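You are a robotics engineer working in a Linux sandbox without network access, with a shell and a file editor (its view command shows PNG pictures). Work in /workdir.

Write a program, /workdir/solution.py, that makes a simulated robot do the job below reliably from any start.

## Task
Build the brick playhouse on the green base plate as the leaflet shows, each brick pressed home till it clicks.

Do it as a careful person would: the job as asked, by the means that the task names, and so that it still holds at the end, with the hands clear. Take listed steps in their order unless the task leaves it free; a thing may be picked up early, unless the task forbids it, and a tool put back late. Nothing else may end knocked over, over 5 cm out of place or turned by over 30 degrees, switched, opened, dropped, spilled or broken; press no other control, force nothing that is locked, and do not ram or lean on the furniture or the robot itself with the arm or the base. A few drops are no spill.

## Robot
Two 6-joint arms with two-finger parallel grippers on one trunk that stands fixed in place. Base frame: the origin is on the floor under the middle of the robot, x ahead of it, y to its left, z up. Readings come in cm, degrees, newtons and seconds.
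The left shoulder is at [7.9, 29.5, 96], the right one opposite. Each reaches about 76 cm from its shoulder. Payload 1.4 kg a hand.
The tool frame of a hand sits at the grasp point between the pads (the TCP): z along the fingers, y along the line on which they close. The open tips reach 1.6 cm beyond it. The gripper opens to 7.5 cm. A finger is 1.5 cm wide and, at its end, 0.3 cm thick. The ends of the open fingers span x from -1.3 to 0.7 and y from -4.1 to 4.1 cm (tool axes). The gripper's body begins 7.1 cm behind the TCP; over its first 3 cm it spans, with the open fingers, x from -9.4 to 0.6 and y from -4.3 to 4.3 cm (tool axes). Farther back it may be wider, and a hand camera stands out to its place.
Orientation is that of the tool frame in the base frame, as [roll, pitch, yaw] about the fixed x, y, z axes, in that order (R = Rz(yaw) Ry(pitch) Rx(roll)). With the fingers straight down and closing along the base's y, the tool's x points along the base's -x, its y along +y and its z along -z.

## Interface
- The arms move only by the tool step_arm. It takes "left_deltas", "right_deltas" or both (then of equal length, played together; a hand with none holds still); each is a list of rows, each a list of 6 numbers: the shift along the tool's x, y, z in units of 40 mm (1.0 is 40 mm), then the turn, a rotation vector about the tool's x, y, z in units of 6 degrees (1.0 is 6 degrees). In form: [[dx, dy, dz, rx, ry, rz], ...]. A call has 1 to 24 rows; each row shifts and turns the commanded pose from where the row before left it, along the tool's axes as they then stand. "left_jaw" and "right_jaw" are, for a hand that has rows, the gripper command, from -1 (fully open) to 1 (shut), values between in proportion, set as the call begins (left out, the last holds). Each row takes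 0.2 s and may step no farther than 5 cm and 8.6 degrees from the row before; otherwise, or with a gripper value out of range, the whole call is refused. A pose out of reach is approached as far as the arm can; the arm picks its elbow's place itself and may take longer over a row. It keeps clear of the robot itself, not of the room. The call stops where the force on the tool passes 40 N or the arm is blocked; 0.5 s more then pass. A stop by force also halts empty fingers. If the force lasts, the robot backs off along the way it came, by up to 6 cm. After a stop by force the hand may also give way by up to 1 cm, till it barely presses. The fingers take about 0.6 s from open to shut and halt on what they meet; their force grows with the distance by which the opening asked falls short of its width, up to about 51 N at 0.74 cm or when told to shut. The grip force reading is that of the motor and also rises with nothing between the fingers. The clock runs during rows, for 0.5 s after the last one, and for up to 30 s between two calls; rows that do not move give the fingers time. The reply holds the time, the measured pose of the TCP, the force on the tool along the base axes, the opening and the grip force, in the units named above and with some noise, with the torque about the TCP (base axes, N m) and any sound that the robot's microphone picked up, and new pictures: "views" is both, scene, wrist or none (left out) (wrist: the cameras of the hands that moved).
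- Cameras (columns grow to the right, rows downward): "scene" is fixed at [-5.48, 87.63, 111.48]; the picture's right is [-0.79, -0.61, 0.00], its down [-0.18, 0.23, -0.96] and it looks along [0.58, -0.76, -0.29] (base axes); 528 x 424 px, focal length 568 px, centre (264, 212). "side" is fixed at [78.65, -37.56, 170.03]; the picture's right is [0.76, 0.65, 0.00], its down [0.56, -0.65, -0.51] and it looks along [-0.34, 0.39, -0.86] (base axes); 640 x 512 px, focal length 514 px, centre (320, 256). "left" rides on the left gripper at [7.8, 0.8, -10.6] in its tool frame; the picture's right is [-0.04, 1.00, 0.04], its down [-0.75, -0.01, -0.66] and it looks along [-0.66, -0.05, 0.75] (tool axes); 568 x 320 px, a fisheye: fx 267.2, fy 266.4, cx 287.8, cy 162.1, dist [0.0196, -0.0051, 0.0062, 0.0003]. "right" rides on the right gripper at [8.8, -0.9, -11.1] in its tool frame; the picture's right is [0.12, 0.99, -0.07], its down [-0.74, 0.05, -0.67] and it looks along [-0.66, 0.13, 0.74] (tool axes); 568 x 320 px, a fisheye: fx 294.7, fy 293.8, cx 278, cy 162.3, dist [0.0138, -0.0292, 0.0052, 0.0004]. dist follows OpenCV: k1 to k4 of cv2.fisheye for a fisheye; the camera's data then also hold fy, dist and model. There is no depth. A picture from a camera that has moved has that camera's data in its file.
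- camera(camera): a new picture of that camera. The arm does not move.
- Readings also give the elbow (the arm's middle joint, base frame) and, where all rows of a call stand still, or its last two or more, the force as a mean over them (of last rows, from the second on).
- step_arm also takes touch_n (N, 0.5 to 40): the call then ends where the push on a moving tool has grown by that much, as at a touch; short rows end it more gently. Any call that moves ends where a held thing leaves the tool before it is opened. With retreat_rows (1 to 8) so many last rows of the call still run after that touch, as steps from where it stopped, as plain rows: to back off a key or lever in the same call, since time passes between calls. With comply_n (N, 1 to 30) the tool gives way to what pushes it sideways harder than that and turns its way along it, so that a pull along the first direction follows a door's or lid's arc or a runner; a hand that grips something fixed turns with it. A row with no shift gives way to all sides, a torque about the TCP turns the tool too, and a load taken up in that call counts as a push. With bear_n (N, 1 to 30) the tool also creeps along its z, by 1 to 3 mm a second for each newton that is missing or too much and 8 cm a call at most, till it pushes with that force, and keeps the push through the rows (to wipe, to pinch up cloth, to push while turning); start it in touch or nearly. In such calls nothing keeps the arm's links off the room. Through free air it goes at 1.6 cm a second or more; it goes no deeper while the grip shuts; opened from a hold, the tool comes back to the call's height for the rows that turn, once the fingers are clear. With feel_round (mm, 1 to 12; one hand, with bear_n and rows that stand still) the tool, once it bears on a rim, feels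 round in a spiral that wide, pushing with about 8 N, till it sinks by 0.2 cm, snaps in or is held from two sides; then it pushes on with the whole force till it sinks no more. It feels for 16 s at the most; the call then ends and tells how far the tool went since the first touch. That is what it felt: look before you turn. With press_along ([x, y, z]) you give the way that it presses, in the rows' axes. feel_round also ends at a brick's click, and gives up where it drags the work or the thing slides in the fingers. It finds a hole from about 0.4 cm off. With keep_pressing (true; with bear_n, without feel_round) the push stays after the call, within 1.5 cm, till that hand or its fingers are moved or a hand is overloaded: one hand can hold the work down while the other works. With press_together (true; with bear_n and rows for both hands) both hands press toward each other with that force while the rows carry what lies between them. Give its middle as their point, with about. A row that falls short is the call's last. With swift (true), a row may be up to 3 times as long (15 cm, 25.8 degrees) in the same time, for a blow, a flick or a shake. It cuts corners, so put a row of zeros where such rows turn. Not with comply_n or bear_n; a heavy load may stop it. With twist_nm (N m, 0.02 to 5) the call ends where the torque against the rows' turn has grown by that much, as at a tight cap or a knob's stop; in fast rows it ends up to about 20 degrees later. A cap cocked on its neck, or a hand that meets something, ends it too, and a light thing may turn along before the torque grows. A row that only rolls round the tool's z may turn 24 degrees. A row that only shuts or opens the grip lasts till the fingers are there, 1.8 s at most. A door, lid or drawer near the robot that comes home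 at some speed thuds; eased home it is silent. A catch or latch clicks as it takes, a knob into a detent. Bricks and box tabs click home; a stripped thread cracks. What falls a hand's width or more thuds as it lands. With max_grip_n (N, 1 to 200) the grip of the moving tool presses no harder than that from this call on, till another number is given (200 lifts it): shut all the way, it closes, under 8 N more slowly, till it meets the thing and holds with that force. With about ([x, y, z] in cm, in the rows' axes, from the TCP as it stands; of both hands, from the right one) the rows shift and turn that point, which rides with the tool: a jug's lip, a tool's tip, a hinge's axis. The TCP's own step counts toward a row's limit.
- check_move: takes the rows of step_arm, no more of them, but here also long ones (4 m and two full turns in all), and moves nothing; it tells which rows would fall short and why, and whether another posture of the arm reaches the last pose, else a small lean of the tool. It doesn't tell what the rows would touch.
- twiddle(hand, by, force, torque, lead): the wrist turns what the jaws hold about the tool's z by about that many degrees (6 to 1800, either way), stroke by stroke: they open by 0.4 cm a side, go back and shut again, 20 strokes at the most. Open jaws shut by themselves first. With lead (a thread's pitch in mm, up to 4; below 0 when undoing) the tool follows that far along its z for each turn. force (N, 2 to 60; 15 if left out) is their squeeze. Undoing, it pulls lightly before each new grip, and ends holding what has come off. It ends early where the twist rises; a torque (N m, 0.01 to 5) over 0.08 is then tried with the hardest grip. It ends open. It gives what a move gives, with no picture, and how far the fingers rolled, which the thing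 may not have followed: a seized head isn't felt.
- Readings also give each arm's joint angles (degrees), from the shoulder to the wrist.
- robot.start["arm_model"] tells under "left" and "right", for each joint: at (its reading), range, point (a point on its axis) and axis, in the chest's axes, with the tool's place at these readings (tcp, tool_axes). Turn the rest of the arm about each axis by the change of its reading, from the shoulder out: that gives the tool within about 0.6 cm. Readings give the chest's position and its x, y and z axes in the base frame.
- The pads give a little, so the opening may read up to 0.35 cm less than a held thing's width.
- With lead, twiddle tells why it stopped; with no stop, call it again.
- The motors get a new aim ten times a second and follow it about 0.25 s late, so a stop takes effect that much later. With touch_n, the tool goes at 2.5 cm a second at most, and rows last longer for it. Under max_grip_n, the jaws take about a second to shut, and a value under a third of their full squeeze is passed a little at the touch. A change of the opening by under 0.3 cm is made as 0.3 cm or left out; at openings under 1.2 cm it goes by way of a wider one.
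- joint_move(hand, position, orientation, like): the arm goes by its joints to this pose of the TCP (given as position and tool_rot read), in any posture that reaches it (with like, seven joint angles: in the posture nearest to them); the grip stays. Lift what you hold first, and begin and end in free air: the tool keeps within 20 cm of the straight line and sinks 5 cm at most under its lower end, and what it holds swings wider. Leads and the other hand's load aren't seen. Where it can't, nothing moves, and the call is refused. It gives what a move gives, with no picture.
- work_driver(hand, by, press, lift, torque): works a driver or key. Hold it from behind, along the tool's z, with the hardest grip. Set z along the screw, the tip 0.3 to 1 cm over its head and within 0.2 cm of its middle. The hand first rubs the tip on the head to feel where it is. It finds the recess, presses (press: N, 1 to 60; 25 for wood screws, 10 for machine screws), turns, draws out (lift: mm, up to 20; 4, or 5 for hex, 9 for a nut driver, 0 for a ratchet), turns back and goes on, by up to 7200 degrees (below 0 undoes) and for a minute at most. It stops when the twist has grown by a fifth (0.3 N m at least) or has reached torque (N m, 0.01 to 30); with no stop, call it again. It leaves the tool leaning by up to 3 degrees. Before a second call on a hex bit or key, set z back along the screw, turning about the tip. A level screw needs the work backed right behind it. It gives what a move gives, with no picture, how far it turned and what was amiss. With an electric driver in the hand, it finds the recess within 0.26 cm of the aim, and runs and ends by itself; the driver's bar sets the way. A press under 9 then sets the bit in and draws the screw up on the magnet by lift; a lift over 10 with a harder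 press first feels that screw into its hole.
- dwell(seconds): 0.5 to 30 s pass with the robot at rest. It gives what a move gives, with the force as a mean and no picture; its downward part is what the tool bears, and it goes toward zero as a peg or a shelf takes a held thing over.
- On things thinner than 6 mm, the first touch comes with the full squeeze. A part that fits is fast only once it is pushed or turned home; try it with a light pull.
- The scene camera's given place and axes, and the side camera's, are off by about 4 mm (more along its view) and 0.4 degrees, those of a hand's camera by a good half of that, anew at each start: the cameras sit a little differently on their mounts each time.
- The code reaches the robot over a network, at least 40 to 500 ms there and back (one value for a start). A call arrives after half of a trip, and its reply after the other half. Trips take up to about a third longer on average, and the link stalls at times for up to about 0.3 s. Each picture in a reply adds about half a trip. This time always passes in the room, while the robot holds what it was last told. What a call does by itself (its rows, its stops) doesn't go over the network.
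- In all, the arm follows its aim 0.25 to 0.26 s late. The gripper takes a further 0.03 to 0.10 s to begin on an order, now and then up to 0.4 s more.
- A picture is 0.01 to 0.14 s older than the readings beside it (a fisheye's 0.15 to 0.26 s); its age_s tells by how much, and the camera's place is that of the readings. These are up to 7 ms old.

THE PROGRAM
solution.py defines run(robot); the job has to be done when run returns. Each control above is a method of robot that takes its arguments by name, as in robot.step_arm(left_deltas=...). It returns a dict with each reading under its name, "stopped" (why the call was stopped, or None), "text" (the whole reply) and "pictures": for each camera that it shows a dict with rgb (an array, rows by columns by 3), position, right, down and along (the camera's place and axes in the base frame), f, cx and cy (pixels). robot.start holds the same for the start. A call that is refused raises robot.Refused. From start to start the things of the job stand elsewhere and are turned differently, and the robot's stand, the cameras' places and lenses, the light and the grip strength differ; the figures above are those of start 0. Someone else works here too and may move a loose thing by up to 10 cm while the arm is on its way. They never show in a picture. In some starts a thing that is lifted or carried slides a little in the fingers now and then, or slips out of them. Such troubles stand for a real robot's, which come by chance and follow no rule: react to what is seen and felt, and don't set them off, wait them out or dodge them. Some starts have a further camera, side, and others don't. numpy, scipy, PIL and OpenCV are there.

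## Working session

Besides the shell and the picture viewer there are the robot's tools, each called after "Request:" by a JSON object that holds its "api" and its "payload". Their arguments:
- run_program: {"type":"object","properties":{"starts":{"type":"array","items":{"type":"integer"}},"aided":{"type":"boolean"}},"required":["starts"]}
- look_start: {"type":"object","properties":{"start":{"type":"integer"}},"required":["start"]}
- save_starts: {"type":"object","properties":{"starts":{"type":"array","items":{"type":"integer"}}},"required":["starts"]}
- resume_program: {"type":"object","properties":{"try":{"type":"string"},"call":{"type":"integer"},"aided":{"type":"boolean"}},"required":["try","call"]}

Start 0 reads:
time: 0.0
left_position: [31.94, 22.72, 99.56]
left_tool_rot: [-179.9, -1.1, -179.9]
left_wrist_force: [-0.2, 0.4, -0.2]
left_moment: [-0.03, 0.01, 0.01]
left_finger_gap: 7.5
left_gripper_force: 0.0
left_joint angles: [13.3, 9.8, 0.0, 90.6, 80.7, 89.7, 13.4]
left_elbow: [12.31, 28.49, 122.01]
right_position: [28.61, -42.32, 96.3]
right_tool_rot: [-179.4, -0.1, 180.0]
right_wrist_force: [-0.4, -0.2, -0.1]
right_moment: [-0.03, -0.01, 0.01]
right_finger_gap: 7.5
right_gripper_force: 0.0
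right_joint angles: [-24.2, 5.4, 0.0, 102.8, 71.7, 90.6, -24.2]
right_elbow: [10.11, -31.8, 122.3]
chest position: [-0.01, 0.01, 96.0]
chest axes: [[1.0, 0.0002, 0.0], [-0.0002, 1.0, 0.0], [0.0, 0.0, 1.0]]
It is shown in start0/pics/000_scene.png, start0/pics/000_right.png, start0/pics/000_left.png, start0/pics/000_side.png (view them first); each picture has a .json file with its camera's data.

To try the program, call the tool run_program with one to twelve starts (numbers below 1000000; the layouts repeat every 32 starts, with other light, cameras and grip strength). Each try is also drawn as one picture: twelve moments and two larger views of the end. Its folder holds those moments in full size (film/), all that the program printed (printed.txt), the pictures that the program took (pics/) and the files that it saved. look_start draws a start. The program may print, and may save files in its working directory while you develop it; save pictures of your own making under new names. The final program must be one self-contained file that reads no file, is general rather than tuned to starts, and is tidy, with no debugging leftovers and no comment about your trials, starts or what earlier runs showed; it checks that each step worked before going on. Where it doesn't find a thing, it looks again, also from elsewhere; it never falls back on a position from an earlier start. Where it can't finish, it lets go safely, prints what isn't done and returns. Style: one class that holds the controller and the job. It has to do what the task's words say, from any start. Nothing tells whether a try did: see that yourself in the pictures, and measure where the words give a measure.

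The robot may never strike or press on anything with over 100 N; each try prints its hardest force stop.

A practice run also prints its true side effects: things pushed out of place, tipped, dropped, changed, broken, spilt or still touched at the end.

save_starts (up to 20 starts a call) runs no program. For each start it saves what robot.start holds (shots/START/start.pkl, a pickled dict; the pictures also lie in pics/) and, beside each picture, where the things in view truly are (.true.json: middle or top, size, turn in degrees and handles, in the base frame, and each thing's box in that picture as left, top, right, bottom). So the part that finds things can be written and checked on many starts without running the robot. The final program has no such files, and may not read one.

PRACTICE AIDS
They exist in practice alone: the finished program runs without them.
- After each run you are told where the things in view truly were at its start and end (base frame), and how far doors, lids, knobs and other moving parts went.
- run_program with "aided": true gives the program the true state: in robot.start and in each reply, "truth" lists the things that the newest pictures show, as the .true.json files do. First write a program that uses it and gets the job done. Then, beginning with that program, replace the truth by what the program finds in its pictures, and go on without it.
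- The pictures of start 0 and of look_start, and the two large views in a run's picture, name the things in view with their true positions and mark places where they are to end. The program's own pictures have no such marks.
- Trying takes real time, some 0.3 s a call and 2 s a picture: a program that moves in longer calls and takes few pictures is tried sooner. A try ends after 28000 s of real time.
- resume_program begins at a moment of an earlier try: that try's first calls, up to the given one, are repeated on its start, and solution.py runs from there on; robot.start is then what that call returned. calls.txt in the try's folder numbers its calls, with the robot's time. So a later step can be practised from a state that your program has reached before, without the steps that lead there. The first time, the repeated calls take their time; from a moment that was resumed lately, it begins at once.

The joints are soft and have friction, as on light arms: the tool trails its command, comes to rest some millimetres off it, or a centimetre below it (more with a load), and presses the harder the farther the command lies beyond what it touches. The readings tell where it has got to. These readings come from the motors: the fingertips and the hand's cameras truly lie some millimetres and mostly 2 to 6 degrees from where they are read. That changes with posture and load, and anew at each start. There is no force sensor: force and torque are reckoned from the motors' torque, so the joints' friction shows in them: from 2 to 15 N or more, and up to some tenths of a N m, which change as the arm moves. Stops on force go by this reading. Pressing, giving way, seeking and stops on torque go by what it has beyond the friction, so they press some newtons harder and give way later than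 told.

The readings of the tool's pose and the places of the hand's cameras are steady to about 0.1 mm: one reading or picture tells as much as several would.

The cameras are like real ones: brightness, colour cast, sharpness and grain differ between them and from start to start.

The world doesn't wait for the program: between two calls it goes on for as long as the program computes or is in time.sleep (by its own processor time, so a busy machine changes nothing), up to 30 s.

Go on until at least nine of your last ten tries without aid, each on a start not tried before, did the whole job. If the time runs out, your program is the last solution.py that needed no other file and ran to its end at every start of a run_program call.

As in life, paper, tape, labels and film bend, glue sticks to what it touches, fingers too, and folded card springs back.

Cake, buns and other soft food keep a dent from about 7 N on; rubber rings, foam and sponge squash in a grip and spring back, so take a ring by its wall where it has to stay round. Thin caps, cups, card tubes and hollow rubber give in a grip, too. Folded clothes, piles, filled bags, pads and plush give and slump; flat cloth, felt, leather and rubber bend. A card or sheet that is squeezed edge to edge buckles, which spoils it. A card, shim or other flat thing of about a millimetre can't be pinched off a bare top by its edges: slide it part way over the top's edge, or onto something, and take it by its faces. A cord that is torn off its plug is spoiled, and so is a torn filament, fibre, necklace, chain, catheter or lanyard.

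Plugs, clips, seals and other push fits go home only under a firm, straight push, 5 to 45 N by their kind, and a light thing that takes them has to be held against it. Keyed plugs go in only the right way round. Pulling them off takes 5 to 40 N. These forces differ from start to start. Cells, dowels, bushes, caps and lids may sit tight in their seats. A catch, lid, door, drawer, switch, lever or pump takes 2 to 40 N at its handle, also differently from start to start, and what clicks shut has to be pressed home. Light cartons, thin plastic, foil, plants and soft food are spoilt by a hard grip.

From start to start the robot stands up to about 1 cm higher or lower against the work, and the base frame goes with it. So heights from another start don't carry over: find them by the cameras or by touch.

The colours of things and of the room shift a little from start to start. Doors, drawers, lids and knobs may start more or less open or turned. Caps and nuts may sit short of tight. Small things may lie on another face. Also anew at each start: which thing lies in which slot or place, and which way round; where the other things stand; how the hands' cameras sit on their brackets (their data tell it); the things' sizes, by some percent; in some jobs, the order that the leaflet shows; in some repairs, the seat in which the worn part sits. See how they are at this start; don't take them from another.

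```bash
cd /workdir && ls -laR . | head -60 && cat start0/pics/*.json
```

```text
.:
total 16
drwxr-xr-x  4 agent agent 4096 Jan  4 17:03 .
drwxr-xr-x 22 root  root  4096 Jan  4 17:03 ..
drwxr-xr-x  2 agent agent 4096 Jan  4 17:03 pics
drwxr-xr-x  3 agent agent 4096 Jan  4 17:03 start0

./pics:
total 8
drwxr-xr-x 2 agent agent 4096 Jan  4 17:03 .
drwxr-xr-x 4 agent agent 4096 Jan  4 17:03 ..

./start0:
total 12
drwxr-xr-x 3 agent agent 4096 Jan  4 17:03 .
drwxr-xr-x 4 agent agent 4096 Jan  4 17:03 ..
drwxr-xr-x 2 agent agent 4096 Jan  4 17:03 pics

./start0/pics:
total 1612
drwxr-xr-x 2 agent agent   4096 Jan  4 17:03 .
drwxr-xr-x 3 agent agent   4096 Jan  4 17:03 ..
-rw-r--r-- 1 agent agent    272 Jan  1  1970 000_left.json
-rw-r--r-- 1 agent agent 324735 Jan  1  1970 000_left.png
-rw-r--r-- 1 agent agent    272 Jan  1  1970 000_right.json
-rw-r--r-- 1 agent agent 311885 Jan  1  1970 000_right.png
-rw-r--r-- 1 agent agent    197 Jan  1  1970 000_scene.json
-rw-r--r-- 1 agent agent 390214 Jan  1  1970 000_scene.png
-rw-r--r-- 1 agent agent    193 Jan  1  1970 000_side.json
-rw-r--r-- 1 agent agent 586412 Jan  1  1970 000_side.png
{"position": [24.28, 23.64, 110.3], "right": [0.0363, 0.9986, -0.0374], "down": [0.7601, -0.0034, 0.6498], "along": [0.6488, -0.052, -0.7592], "f": 267.2, "cx": 287.8, "cy": 162.1, "fy": 266.4, "dist": [0.0196, -0.0051, 0.0062, 0.0003], "model": "fisheye", "age_s": 0.211}{"position": [19.89, -43.18, 107.34], "right": [-0.122, 0.9909, 0.0581], "down": [0.7442, 0.0526, 0.6659], "along": [0.6567, 0.1245, -0.7438], "f": 294.7, "cx": 278.0, "cy": 162.3, "fy": 293.8, "dist": [0.0138, -0.0292, 0.0052, 0.0004], "model": "fisheye", "age_s": 0.177}{"position": [-5.48, 87.63, 111.48], "right": [-0.7926, -0.6098, 0.0], "down": [-0.1776, 0.2308, -0.9567], "along":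 [0.5834, -0.7582, -0.2912], "f": 567.7, "cx": 264.0, "cy": 212.0, "age_s": 0.084}{"position": [78.65, -37.56, 170.03], "right": [0.756, 0.6546, 0.0], "down": [0.5623, -0.6494, -0.512], "along": [-0.3352, 0.3871, -0.859], "f": 513.7, "cx": 320.0, "cy": 256.0, "age_s": 0.081}
```

View /workdir/start0/pics/000_scene.png

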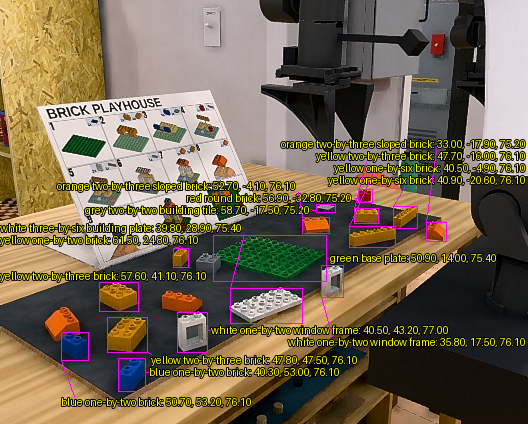

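View /workdir/start0/pics/000_right.png

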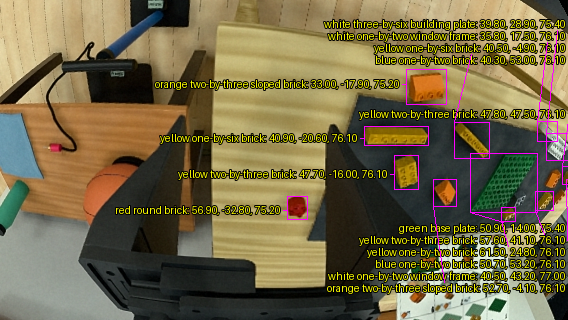

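View /workdir/start0/pics/000_left.png

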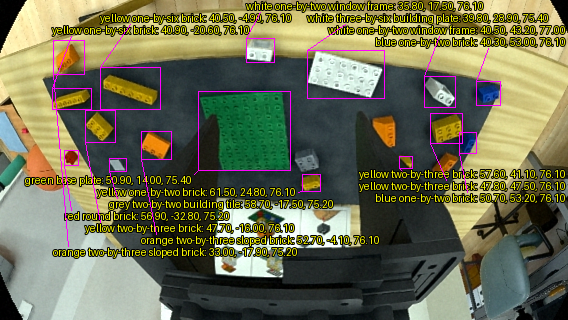

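View /workdir/start0/pics/000_side.png

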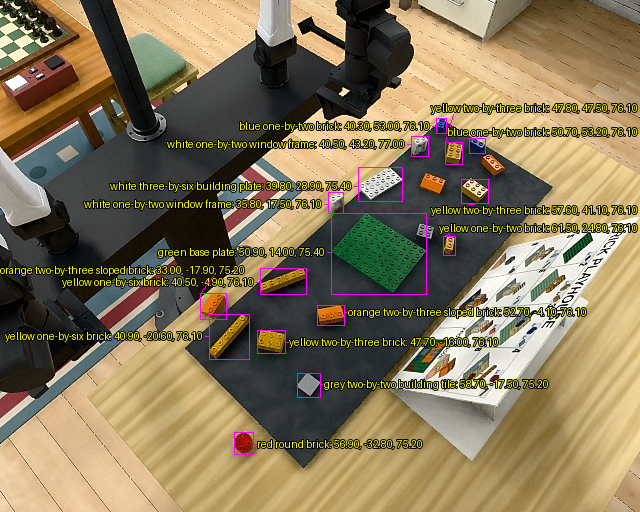

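Request:
{"api": "save_starts", "payload": {"starts": [0,1,2,3,4,5,6,7,8,9,10,11,12,13,14,15,16,17,18,19]}}

```text
shots/0: start.pkl, pics/000_scene.true.json, pics/000_right.true.json, pics/000_left.true.json, pics/000_side.true.json
shots/1: start.pkl, pics/000_scene.true.json, pics/000_right.true.json, pics/000_left.true.json, pics/000_side.true.json
shots/2: start.pkl, pics/000_scene.true.json, pics/000_right.true.json, pics/000_left.true.json, pics/000_side.true.json
shots/3: start.pkl, pics/000_scene.true.json, pics/000_right.true.json, pics/000_left.true.json, pics/000_side.true.json
shots/4: start.pkl, pics/000_scene.true.json, pics/000_right.true.json, pics/000_left.true.json, pics/000_side.true.json
shots/5: start.pkl, pics/000_scene.true.json, pics/000_right.true.json, pics/000_left.true.json, pics/000_side.true.json
shots/6: start.pkl, pics/000_scene.true.json, pics/000_right.true.json, pics/000_left.true.json, pics/000_side.true.json
shots/7: start.pkl, pics/000_scene.true.json, pics/000_right.true.json, pics/000_left.true.json, pics/000_side.true.json
shots/8: start.pkl, pics/000_scene.true.json, pics/000_right.true.json, pics/000_left.true.json, pics/000_side.true.json
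shots/9: start.pkl, pics/000_scene.true.json, pics/000_right.true.json, pics/000_left.true.json, pics/000_side.true.json
shots/10: start.pkl, pics/000_scene.true.json, pics/000_right.true.json, pics/000_left.true.json, pics/000_side.true.json
shots/11: start.pkl, pics/000_scene.true.json, pics/000_right.true.json, pics/000_left.true.json, pics/000_side.true.json
shots/12: start.pkl, pics/000_scene.true.json, pics/000_right.true.json, pics/000_left.true.json, pics/000_side.true.json
shots/13: start.pkl, pics/000_scene.true.json, pics/000_right.true.json, pics/000_left.true.json, pics/000_side.true.json
shots/14: start.pkl, pics/000_scene.true.json, pics/000_right.true.json, pics/000_left.true.json, pics/000_side.true.json
shots/15: start.pkl, pics/000_scene.true.json, pics/000_right.true.json, pics/000_left.true.json, pics/000_side.true.json
shots/16: start.pkl, pics/000_scene.true.json, pics/000_right.true.json, pics/000_left.true.json, pics/000_side.true.json
shots/17: start.pkl, pics/000_scene.true.json, pics/000_right.true.json, pics/000_left.true.json, pics/000_side.true.json
shots/18: start.pkl, pics/000_scene.true.json, pics/000_right.true.json, pics/000_left.true.json, pics/000_side.true.json
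shots/19: start.pkl, pics/000_scene.true.json, pics/000_right.true.json, pics/000_left.true.json, pics/000_side.true.json
```

```bash
cd /workdir && nproc && free -g && python3 -V && python3 -c "
import numpy, scipy, cv2, PIL; print(numpy.__version__, scipy.__version__, cv2.__version__, PIL.__version__)"; pip list 2>/dev/null; which gcc g++ cc
```

```text
2
               total        used        free      shared  buff/cache   available
Mem:               3           0           3           0           0           3
Swap:              0           0           0
Python 3.13.15
2.3.5 1.16.1 4.12.0 12.3.0which: no gcc in (/usr/local/sbin:/usr/local/bin:/usr/sbin:/usr/bin:/sbin:/bin)
which: no g++ in (/usr/local/sbin:/usr/local/bin:/usr/sbin:/usr/bin:/sbin:/bin)
which: no cc in (/usr/local/sbin:/usr/local/bin:/usr/sbin:/usr/bin:/sbin:/bin)
```

```bash
cd /workdir && ls -R shots/0; cat shots/0/pics/000_side.true.json | python3 -c "
import json,sys
d=json.load(sys.stdin)
print(type(d))
for x in (d if isinstance(d,list) else d.items()): print(x)
"; python3 -c "
import pickle
s=pickle.load(open('shots/0/start.pkl','rb'))
for k,v in s.items():
    if k=='pictures':
        for c,p in v.items(): print(c,{a:(b if a!='rgb' else b.shape) for a,b in p.items()})
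    else: print(k,v)
"
```

```text
shots/0:
pics
start.pkl

shots/0/pics:
000_left.json
000_left.png
000_left.true.json
000_right.json
000_right.png
000_right.true.json
000_scene.json
000_scene.png
000_scene.true.json
000_side.json
000_side.png
000_side.true.json
<class 'dict'>
('time_s', 0.0)
('things', [{'name': 'green base plate', 'centre': [50.9, 14.0, 75.4], 'size': [16.0, 12.8, 1.1], 'yaw': 3.0, 'tilt': 0, 'foot_top_z': [74.9, 75.9], 'box': [331, 213, 426, 294]}, {'name': 'yellow two-by-three brick', 'centre': [57.6, 41.1, 76.1], 'size': [4.8, 3.2, 2.3], 'yaw': 176.0, 'tilt': 0, 'foot_top_z': [74.9, 77.2], 'box': [461, 179, 488, 203]}, {'name': 'yellow two-by-three brick', 'centre': [47.8, 47.5, 76.1], 'size': [4.8, 3.2, 2.3], 'yaw': -63.0, 'tilt': 0, 'foot_top_z': [74.9, 77.2], 'box': [445, 142, 462, 164]}, {'name': 'yellow one-by-two brick', 'centre': [61.5, 24.8, 76.1], 'size': [3.2, 1.6, 2.3], 'yaw': 116.0, 'tilt': 0, 'foot_top_z': [74.9, 77.2], 'box': [443, 236, 455, 255]}, {'name': 'grey two-by-two building tile', 'centre': [58.7, -17.5, 75.2], 'size': [3.2, 3.2, 0.6], 'yaw': 94.0, 'tilt': 0, 'foot_top_z': [74.9, 75.5], 'box': [297, 373, 320, 397]}, {'name': 'blue one-by-two brick', 'centre': [50.7, 53.2, 76.1], 'size': [3.2, 1.6, 2.3], 'yaw': -179.0, 'tilt': 0, 'foot_top_z': [74.9, 77.2], 'box': [469, 138, 485, 153]}, {'name': 'blue one-by-two brick', 'centre': [40.3, 53.0, 76.1], 'size': [3.2, 1.6, 2.3], 'yaw': -67.0, 'tilt': 0, 'foot_top_z': [74.9, 77.2], 'box': [436, 118, 446, 133]}, {'name': 'yellow one-by-six brick', 'centre': [40.9, -20.6, 76.1], 'size': [9.6, 1.6, 2.3], 'yaw': 94.0, 'tilt': 0, 'foot_top_z': [74.9, 77.2], 'box': [209, 314, 249, 359]}, {'name': 'red round brick', 'centre': [56.9, -32.8, 75.2], 'size': [3.2, 3.2, 2.3], 'yaw': 162.0, 'tilt':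 0, 'foot_top_z': [74.0, 76.3], 'box': [234, 432, 253, 454]}, {'name': 'yellow one-by-six brick', 'centre': [40.5, -4.9, 76.1], 'size': [9.6, 1.6, 2.3], 'yaw': 65.0, 'tilt': 0, 'foot_top_z': [74.9, 77.2], 'box': [260, 268, 306, 294]}, {'name': 'white one-by-two window frame', 'centre': [40.5, 43.2, 77.0], 'size': [3.2, 1.6, 4.3], 'yaw': -112.0, 'tilt': 0, 'foot_top_z': [74.9, 79.1], 'box': [411, 136, 428, 156]}, {'name': 'white one-by-two window frame', 'centre': [35.8, 17.5, 76.1], 'size': [3.2, 1.6, 4.3], 'yaw': 80.0, 'tilt': 0, 'foot_top_z': [74.0, 78.2], 'box': [328, 192, 343, 213]}, {'name': 'white three-by-six building plate', 'centre': [39.8, 28.9, 75.4], 'size': [9.6, 4.8, 1.1], 'yaw': -103.0, 'tilt': 0, 'foot_top_z': [74.9, 75.9], 'box': [358, 167, 402, 201]}, {'name': 'yellow two-by-three brick', 'centre': [47.7, -16.0, 76.1], 'size': [4.8, 3.2, 2.3], 'yaw': 30.0, 'tilt': 0, 'foot_top_z': [74.9, 77.2], 'box': [257, 330, 285, 353]}, {'name': 'orange two-by-three sloped brick', 'centre': [52.7, -4.1, 76.1], 'size': [3.2, 4.8, 2.3], 'yaw': 142.0, 'tilt': 0, 'foot_top_z': [74.9, 77.2], 'box': [317, 305, 344, 325]}, {'name': 'orange two-by-three sloped brick', 'centre': [33.0, -17.9, 75.2], 'size': [3.2, 4.8, 2.3], 'yaw': -165.0, 'tilt': 0, 'foot_top_z': [74.0, 76.3], 'box': [200, 293, 226, 319]}])
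stopped None
text time: 0.0
left_position: [31.94, 22.72, 99.56]
left_tool_rot: [-179.9, -1.1, -179.9]
left_wrist_force: [-0.2, 0.4, -0.2]
left_moment: [-0.03, 0.01, 0.01]
left_finger_gap: 7.5
left_gripper_force: 0.0
left_joint angles: [13.3, 9.8, 0.0, 90.6, 80.7, 89.7, 13.4]
left_elbow: [12.31, 28.49, 122.01]
right_position: [28.61, -42.32, 96.3]
right_tool_rot: [-179.4, -0.1, 180.0]
right_wrist_force: [-0.4, -0.2, -0.1]
right_moment: [-0.03, -0.01, 0.01]
right_finger_gap: 7.5
right_gripper_force: 0.0
right_joint angles: [-24.2, 5.4, 0.0, 102.8, 71.7, 90.6, -24.2]
right_elbow: [10.11, -31.8, 122.3]
chest position: [-0.01, 0.01, 96.0]
chest axes: [[1.0, 0.0002, 0.0], [-0.0002, 1.0, 0.0], [0.0, 0.0, 1.0]]
time 0.0
left_position [31.94, 22.72, 99.56]
left_tool_rot [-179.9, -1.1, -179.9]
left_wrist_force [-0.2, 0.4, -0.2]
left_moment [-0.03, 0.01, 0.01]
left_finger_gap 7.5
left_gripper_force 0.0
left_joint angles [13.3, 9.8, 0.0, 90.6, 80.7, 89.7, 13.4]
left_elbow [12.31, 28.49, 122.01]
right_position [28.61, -42.32, 96.3]
right_tool_rot [-179.4, -0.1, 180.0]
right_wrist_force [-0.4, -0.2, -0.1]
right_moment [-0.03, -0.01, 0.01]
right_finger_gap 7.5
right_gripper_force 0.0
right_joint angles [-24.2, 5.4, 0.0, 102.8, 71.7, 90.6, -24.2]
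right_elbow [10.11, -31.8, 122.3]
chest position [-0.01, 0.01, 96.0]
chest axes [[1.0, 0.0002, 0.0], [-0.0002, 1.0, 0.0], [0.0, 0.0, 1.0]]
scene {'position': array([ -5.48,  87.63, 111.48]), 'right': array([-0.7926, -0.6098,  0.    ]), 'down': array([-0.1776,  0.2308, -0.9567]), 'along': array([ 0.5834, -0.7582, -0.2912]), 'f': 567.7, 'cx': 264.0, 'cy': 212.0, 'age_s': 0.084, 'rgb': (424, 528, 3)}
right {'position': array([ 19.89, -43.18, 107.34]), 'right': array([-0.122 ,  0.9909,  0.0581]), 'down': array([0.7442, 0.0526, 0.6659]), 'along': array([ 0.6567,  0.1245, -0.7438]), 'f': 294.7, 'cx': 278.0, 'cy': 162.3, 'fy': 293.8, 'dist': array([ 0.0138, -0.0292,  0.0052,  0.0004]), 'model': 'fisheye', 'age_s': 0.177, 'rgb': (320, 568, 3)}
left {'position': array([ 24.28,  23.64, 110.3 ]), 'right': array([ 0.0363,  0.9986, -0.0374]), 'down': array([ 0.7601, -0.0034,  0.6498]), 'along': array([ 0.6488, -0.052 , -0.7592]), 'f': 267.2, 'cx': 287.8, 'cy': 162.1, 'fy': 266.4, 'dist': array([ 0.0196, -0.0051,  0.0062,  0.0003]), 'model': 'fisheye', 'age_s': 0.211, 'rgb': (320, 568, 3)}
side {'position': array([ 78.65, -37.56, 170.03]), 'right': array([0.756 , 0.6546, 0.    ]), 'down': array([ 0.5623, -0.6494, -0.512 ]), 'along': array([-0.3352,  0.3871, -0.859 ]), 'f': 513.7, 'cx': 320.0, 'cy': 256.0, 'age_s': 0.081, 'rgb': (512, 640, 3)}
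arm_model {'left': {'at': [13.3, 9.75, 0.0, 90.61, 80.68, 89.7, 13.36], 'range': [[-148.0, 173.0], [-88.0, 118.0], [0.0, 0.0], [2.0, 175.0], [-88.0, 88.0], [2.0, 178.0], [-118.0, 118.0]], 'point': [[6.0, 30.0, -4.09], [7.95, 29.54, 0.0], [7.95, 29.54, 0.0], [12.3, 28.51, 26.02], [36.8, 22.72, 27.52], [40.51, 21.84, 20.05], [36.6, 22.75, 16.59]], 'axis': [[0.0, 0.0, -1.0], [0.2301, 0.9732, 0.0], [0.0, 0.0, 0.0], [0.2301, 0.9732, 0.0], [0.2301, 0.9732, 0.0], [0.973, -0.23, -0.0181], [0.0188, 0.001, 0.9998]], 'slides': [False, False, False, False, False, False, False], 'tcp': [31.96, 22.73, 3.57], 'tool_axes': [[-0.9998, -0.001, 0.0188], [-0.001, 1.0, -0.001], [-0.0188, -0.001, -0.9998]]}, 'right': {'at': [-24.21, 5.43, 0.0, 102.81, 71.65, 90.55, -24.23], 'range': [[-148.0, 173.0], [-88.0, 118.0], [0.0, 0.0], [2.0, 175.0], [-88.0, 88.0], [2.0, 178.0], [-118.0, 118.0]], 'point': [[6.0, -30.0, -4.09], [7.83, -30.82, 0.0], [7.83, -30.82, 0.0], [10.1, -31.84, 26.28], [33.04, -42.15, 24.31], [36.65, -43.78, 16.92], [33.04, -42.19, 13.38]], 'axis': [[0.0, 0.0, 1.0], [0.41, 0.9121, 0.0], [0.0, 0.0, 0.0], [0.41, 0.9121, 0.0], [0.41, 0.9121, 0.0], [-0.9121, 0.41, -0.0019], [-0.0022, -0.0096, -1.0]], 'slides': [False, False, False, False, False, False, False], 'tcp': [28.61, -42.32, 0.29], 'tool_axes': [[-1.0, -0.0004, 0.0022], [-0.0004, 1.0, -0.0096], [-0.0022, -0.0096, -1.0]]}}
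```

Request:
{"api": "save_starts", "payload": {"starts": [20,21,22,23,24,25,26,27,28,29,30,31,32,33,34,35,64,65,66,67]}}

```text
shots/20: start.pkl, pics/000_scene.true.json, pics/000_right.true.json, pics/000_left.true.json, pics/000_side.true.json
shots/21: start.pkl, pics/000_scene.true.json, pics/000_right.true.json, pics/000_left.true.json, pics/000_side.true.json
shots/22: start.pkl, pics/000_scene.true.json, pics/000_right.true.json, pics/000_left.true.json, pics/000_side.true.json
shots/23: start.pkl, pics/000_scene.true.json, pics/000_right.true.json, pics/000_left.true.json, pics/000_side.true.json
shots/24: start.pkl, pics/000_scene.true.json, pics/000_right.true.json, pics/000_left.true.json, pics/000_side.true.json
shots/25: start.pkl, pics/000_scene.true.json, pics/000_right.true.json, pics/000_left.true.json, pics/000_side.true.json
shots/26: start.pkl, pics/000_scene.true.json, pics/000_right.true.json, pics/000_left.true.json, pics/000_side.true.json
shots/27: start.pkl, pics/000_scene.true.json, pics/000_right.true.json, pics/000_left.true.json, pics/000_side.true.json
shots/28: start.pkl, pics/000_scene.true.json, pics/000_right.true.json, pics/000_left.true.json, pics/000_side.true.json
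shots/29: start.pkl, pics/000_scene.true.json, pics/000_right.true.json, pics/000_left.true.json, pics/000_side.true.json
shots/30: start.pkl, pics/000_scene.true.json, pics/000_right.true.json, pics/000_left.true.json, pics/000_side.true.json
shots/31: start.pkl, pics/000_scene.true.json, pics/000_right.true.json, pics/000_left.true.json, pics/000_side.true.json
shots/32: start.pkl, pics/000_scene.true.json, pics/000_right.true.json, pics/000_left.true.json, pics/000_side.true.json
shots/33: start.pkl, pics/000_scene.true.json, pics/000_right.true.json, pics/000_left.true.json, pics/000_side.true.json
shots/34: start.pkl, pics/000_scene.true.json, pics/000_right.true.json, pics/000_left.true.json, pics/000_side.true.json
shots/35: start.pkl, pics/000_scene.true.json, pics/000_right.true.json, pics/000_left.true.json, pics/000_side.true.json
shots/64: start.pkl, pics/000_scene.true.json, pics/000_right.true.json, pics/000_left.true.json, pics/000_side.true.json
shots/65: start.pkl, pics/000_scene.true.json, pics/000_right.true.json, pics/000_left.true.json, pics/000_side.true.json
shots/66: start.pkl, pics/000_scene.true.json, pics/000_right.true.json, pics/000_left.true.json, pics/000_side.true.json
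shots/67: start.pkl, pics/000_scene.true.json, pics/000_right.true.json, pics/000_left.true.json, pics/000_side.true.json
```

```bash
cd /workdir && mkdir -p v && python3 -c "
import cv2, numpy as np
ims=[cv2.imread(f'shots/{i}/pics/000_scene.png') for i in range(12)]
print([i.shape for i in ims])
ims=[cv2.resize(i,(528,424)) for i in ims]
cv2.imwrite('v/a.png',np.vstack([np.hstack(ims[r*3:r*3+3]) for r in range(3)]))
im=cv2.imread('shots/0/pics/000_scene.png')
cv2.imwrite('v/b.png',cv2.resize(im[80:280,20:290],None,fx=5,fy=5,interpolation=cv2.INTER_CUBIC))
"; python3 - <<'E'
import json,glob,collections
for s in list(range(36))+[64,65]:
    allt={}
    for f in glob.glob(f'/workdir/shots/{s}/pics/*.true.json'):
        for t in json.load(open(f))['things']:
            allt[(t['name'],tuple(t['centre']))]=t
    c=collections.Counter(k[0] for k in allt)
    if s<4: print(s,len(allt),sorted(c.items()))
    bp=[t for t in allt.values() if 'base' in t['name']]
    print(s,len(allt),bp[0]['centre'],bp[0]['size'],bp[0]['yaw'],bp[0]['foot_top_z'], set(t['tilt'] for t in allt.values()))
E
```

```text
[(424, 528, 3), (424, 528, 3), (424, 528, 3), (424, 528, 3), (424, 528, 3), (424, 528, 3), (424, 528, 3), (424, 528, 3), (424, 528, 3), (424, 528, 3), (424, 528, 3), (424, 528, 3)]
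0 16 [('blue one-by-two brick', 2), ('green base plate', 1), ('grey two-by-two building tile', 1), ('orange two-by-three sloped brick', 2), ('red round brick', 1), ('white one-by-two window frame', 2), ('white three-by-six building plate', 1), ('yellow one-by-six brick', 2), ('yellow one-by-two brick', 1), ('yellow two-by-three brick', 3)]
0 16 [50.9, 14.0, 75.4] [16.0, 12.8, 1.1] 3.0 [74.9, 75.9] {0}
1 16 [('blue one-by-two brick', 2), ('green base plate', 1), ('grey two-by-two building tile', 1), ('orange two-by-three sloped brick', 2), ('red round brick', 1), ('white one-by-two window frame', 2), ('white three-by-six building plate', 1), ('yellow one-by-six brick', 2), ('yellow one-by-two brick', 1), ('yellow two-by-three brick', 3)]
1 16 [47.8, -7.2, 76.0] [16.0, 12.8, 1.1] -26.0 [75.4, 76.5] {0, 12}
2 16 [('blue one-by-two brick', 2), ('green base plate', 1), ('grey two-by-two building tile', 1), ('orange two-by-three sloped brick', 2), ('red round brick', 1), ('white one-by-two window frame', 2), ('white three-by-six building plate', 1), ('yellow one-by-six brick', 2), ('yellow one-by-two brick', 1), ('yellow two-by-three brick', 3)]
2 16 [56.9, -6.3, 75.3] [16.0, 12.8, 1.1] 84.0 [74.8, 75.8] {0, 30}
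3 16 [('blue one-by-two brick', 2), ('green base plate', 1), ('grey two-by-two building tile', 1), ('orange two-by-three sloped brick', 2), ('red round brick', 1), ('white one-by-two window frame', 2), ('white three-by-six building plate', 1), ('yellow one-by-six brick', 2), ('yellow one-by-two brick', 1), ('yellow two-by-three brick', 3)]
3 16 [44.7, -2.7, 74.4] [16.0, 12.8, 1.1] -179.0 [73.9, 75.0] {0, 11, 12}
4 16 [54.9, 12.8, 75.7] [16.0, 12.8, 1.1] 95.0 [75.1, 76.2] {0, 17, 18}
5 16 [42.1, 5.0, 74.7] [16.0, 12.8, 1.1] -90.0 [74.2, 75.3] {0}
6 16 [65.6, -12.5, 76.1] [16.0, 12.8, 1.1] -78.0 [75.6, 76.6] {0, 12, 14}
7 16 [56.6, -9.4, 76.3] [16.0, 12.8, 1.1] -136.0 [75.7, 76.8] {0}
8 16 [52.8, 3.3, 76.0] [16.0, 12.8, 1.1] -110.0 [75.4, 76.5] {0, 17, 8}
9 16 [54.0, 6.8, 74.8] [16.0, 12.8, 1.1] -91.0 [74.3, 75.4] {0}
10 16 [51.2, 3.1, 74.7] [16.0, 12.8, 1.1] -97.0 [74.1, 75.2] {0}
11 16 [46.0, 9.7, 74.4] [16.0, 12.8, 1.1] 3.0 [73.9, 75.0] {0, 13, 15}
12 16 [37.8, 2.5, 75.1] [16.0, 12.8, 1.1] 172.0 [74.5, 75.6] {0, 12}
13 16 [44.6, -18.0, 76.1] [16.0, 12.8, 1.1] -1.0 [75.5, 76.6] {0, 15}
14 16 [41.0, 1.6, 75.1] [16.0, 12.8, 1.1] 168.0 [74.6, 75.6] {0, 13}
15 16 [46.2, -1.3, 75.0] [16.0, 12.8, 1.1] -13.0 [74.5, 75.5] {0, 19, 12}
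16 16 [51.7, -3.1, 76.0] [16.0, 12.8, 1.1] 119.0 [75.5, 76.5] {0, 13}
17 16 [61.5, -1.2, 76.0] [16.0, 12.8, 1.1] -93.0 [75.5, 76.6] {0, 17, 90, 19}
18 16 [58.4, 15.5, 74.6] [16.0, 12.8, 1.1] -86.0 [74.1, 75.1] {0, 18, 14}
19 16 [40.8, 8.7, 75.0] [16.0, 12.8, 1.1] 157.0 [74.4, 75.5] {0, 90, 18}
20 16 [48.1, 10.9, 75.8] [16.0, 12.8, 1.1] -175.0 [75.2, 76.3] {0, 20}
21 16 [37.7, -0.1, 75.9] [16.0, 12.8, 1.1] 82.0 [75.3, 76.4] {0, 90, 12}
22 16 [57.6, -6.3, 74.7] [16.0, 12.8, 1.1] -157.0 [74.2, 75.2] {0, 20}
23 16 [63.0, -10.2, 74.8] [16.0, 12.8, 1.1] -162.0 [74.3, 75.4] {0, 8, 12, 22}
24 16 [42.6, 5.8, 75.1] [16.0, 12.8, 1.1] -84.0 [74.6, 75.7] {0, 19, 12, 13}
25 16 [45.7, 1.4, 75.3] [16.0, 12.8, 1.1] 98.0 [74.8, 75.8] {0, 19}
26 16 [40.7, -0.2, 75.2] [16.0, 12.8, 1.1] -98.0 [74.6, 75.7] {0, 11}
27 16 [51.4, 10.1, 75.7] [16.0, 12.8, 1.1] 18.0 [75.1, 76.2] {0, 20}
28 16 [49.9, 3.6, 75.6] [16.0, 12.8, 1.1] -46.0 [75.1, 76.2] {0, 7}
29 16 [54.5, -7.2, 75.7] [16.0, 12.8, 1.1] -82.0 [75.2, 76.2] {0, 17}
30 16 [55.4, 6.4, 74.8] [16.0, 12.8, 1.1] -85.0 [74.2, 75.3] {0, 17, 13}
31 16 [49.7, -4.5, 75.3] [16.0, 12.8, 1.1] -88.0 [74.7, 75.8] {0, 8, 12, 13}
32 16 [50.9, 14.0, 75.4] [16.0, 12.8, 1.1] 3.0 [74.9, 75.9] {0}
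33 16 [47.8, -7.2, 76.0] [16.0, 12.8, 1.1] -26.0 [75.4, 76.5] {0, 12}
34 16 [56.9, -6.3, 75.3] [16.0, 12.8, 1.1] 84.0 [74.8, 75.8] {0, 30}
35 16 [44.7, -2.7, 74.4] [16.0, 12.8, 1.1] -179.0 [73.9, 75.0] {0, 11, 12}
64 16 [50.9, 14.0, 75.4] [16.0, 12.8, 1.1] 3.0 [74.9, 75.9] {0}
65 16 [47.8, -7.2, 76.0] [16.0, 12.8, 1.1] -26.0 [75.4, 76.5] {0, 12}
```

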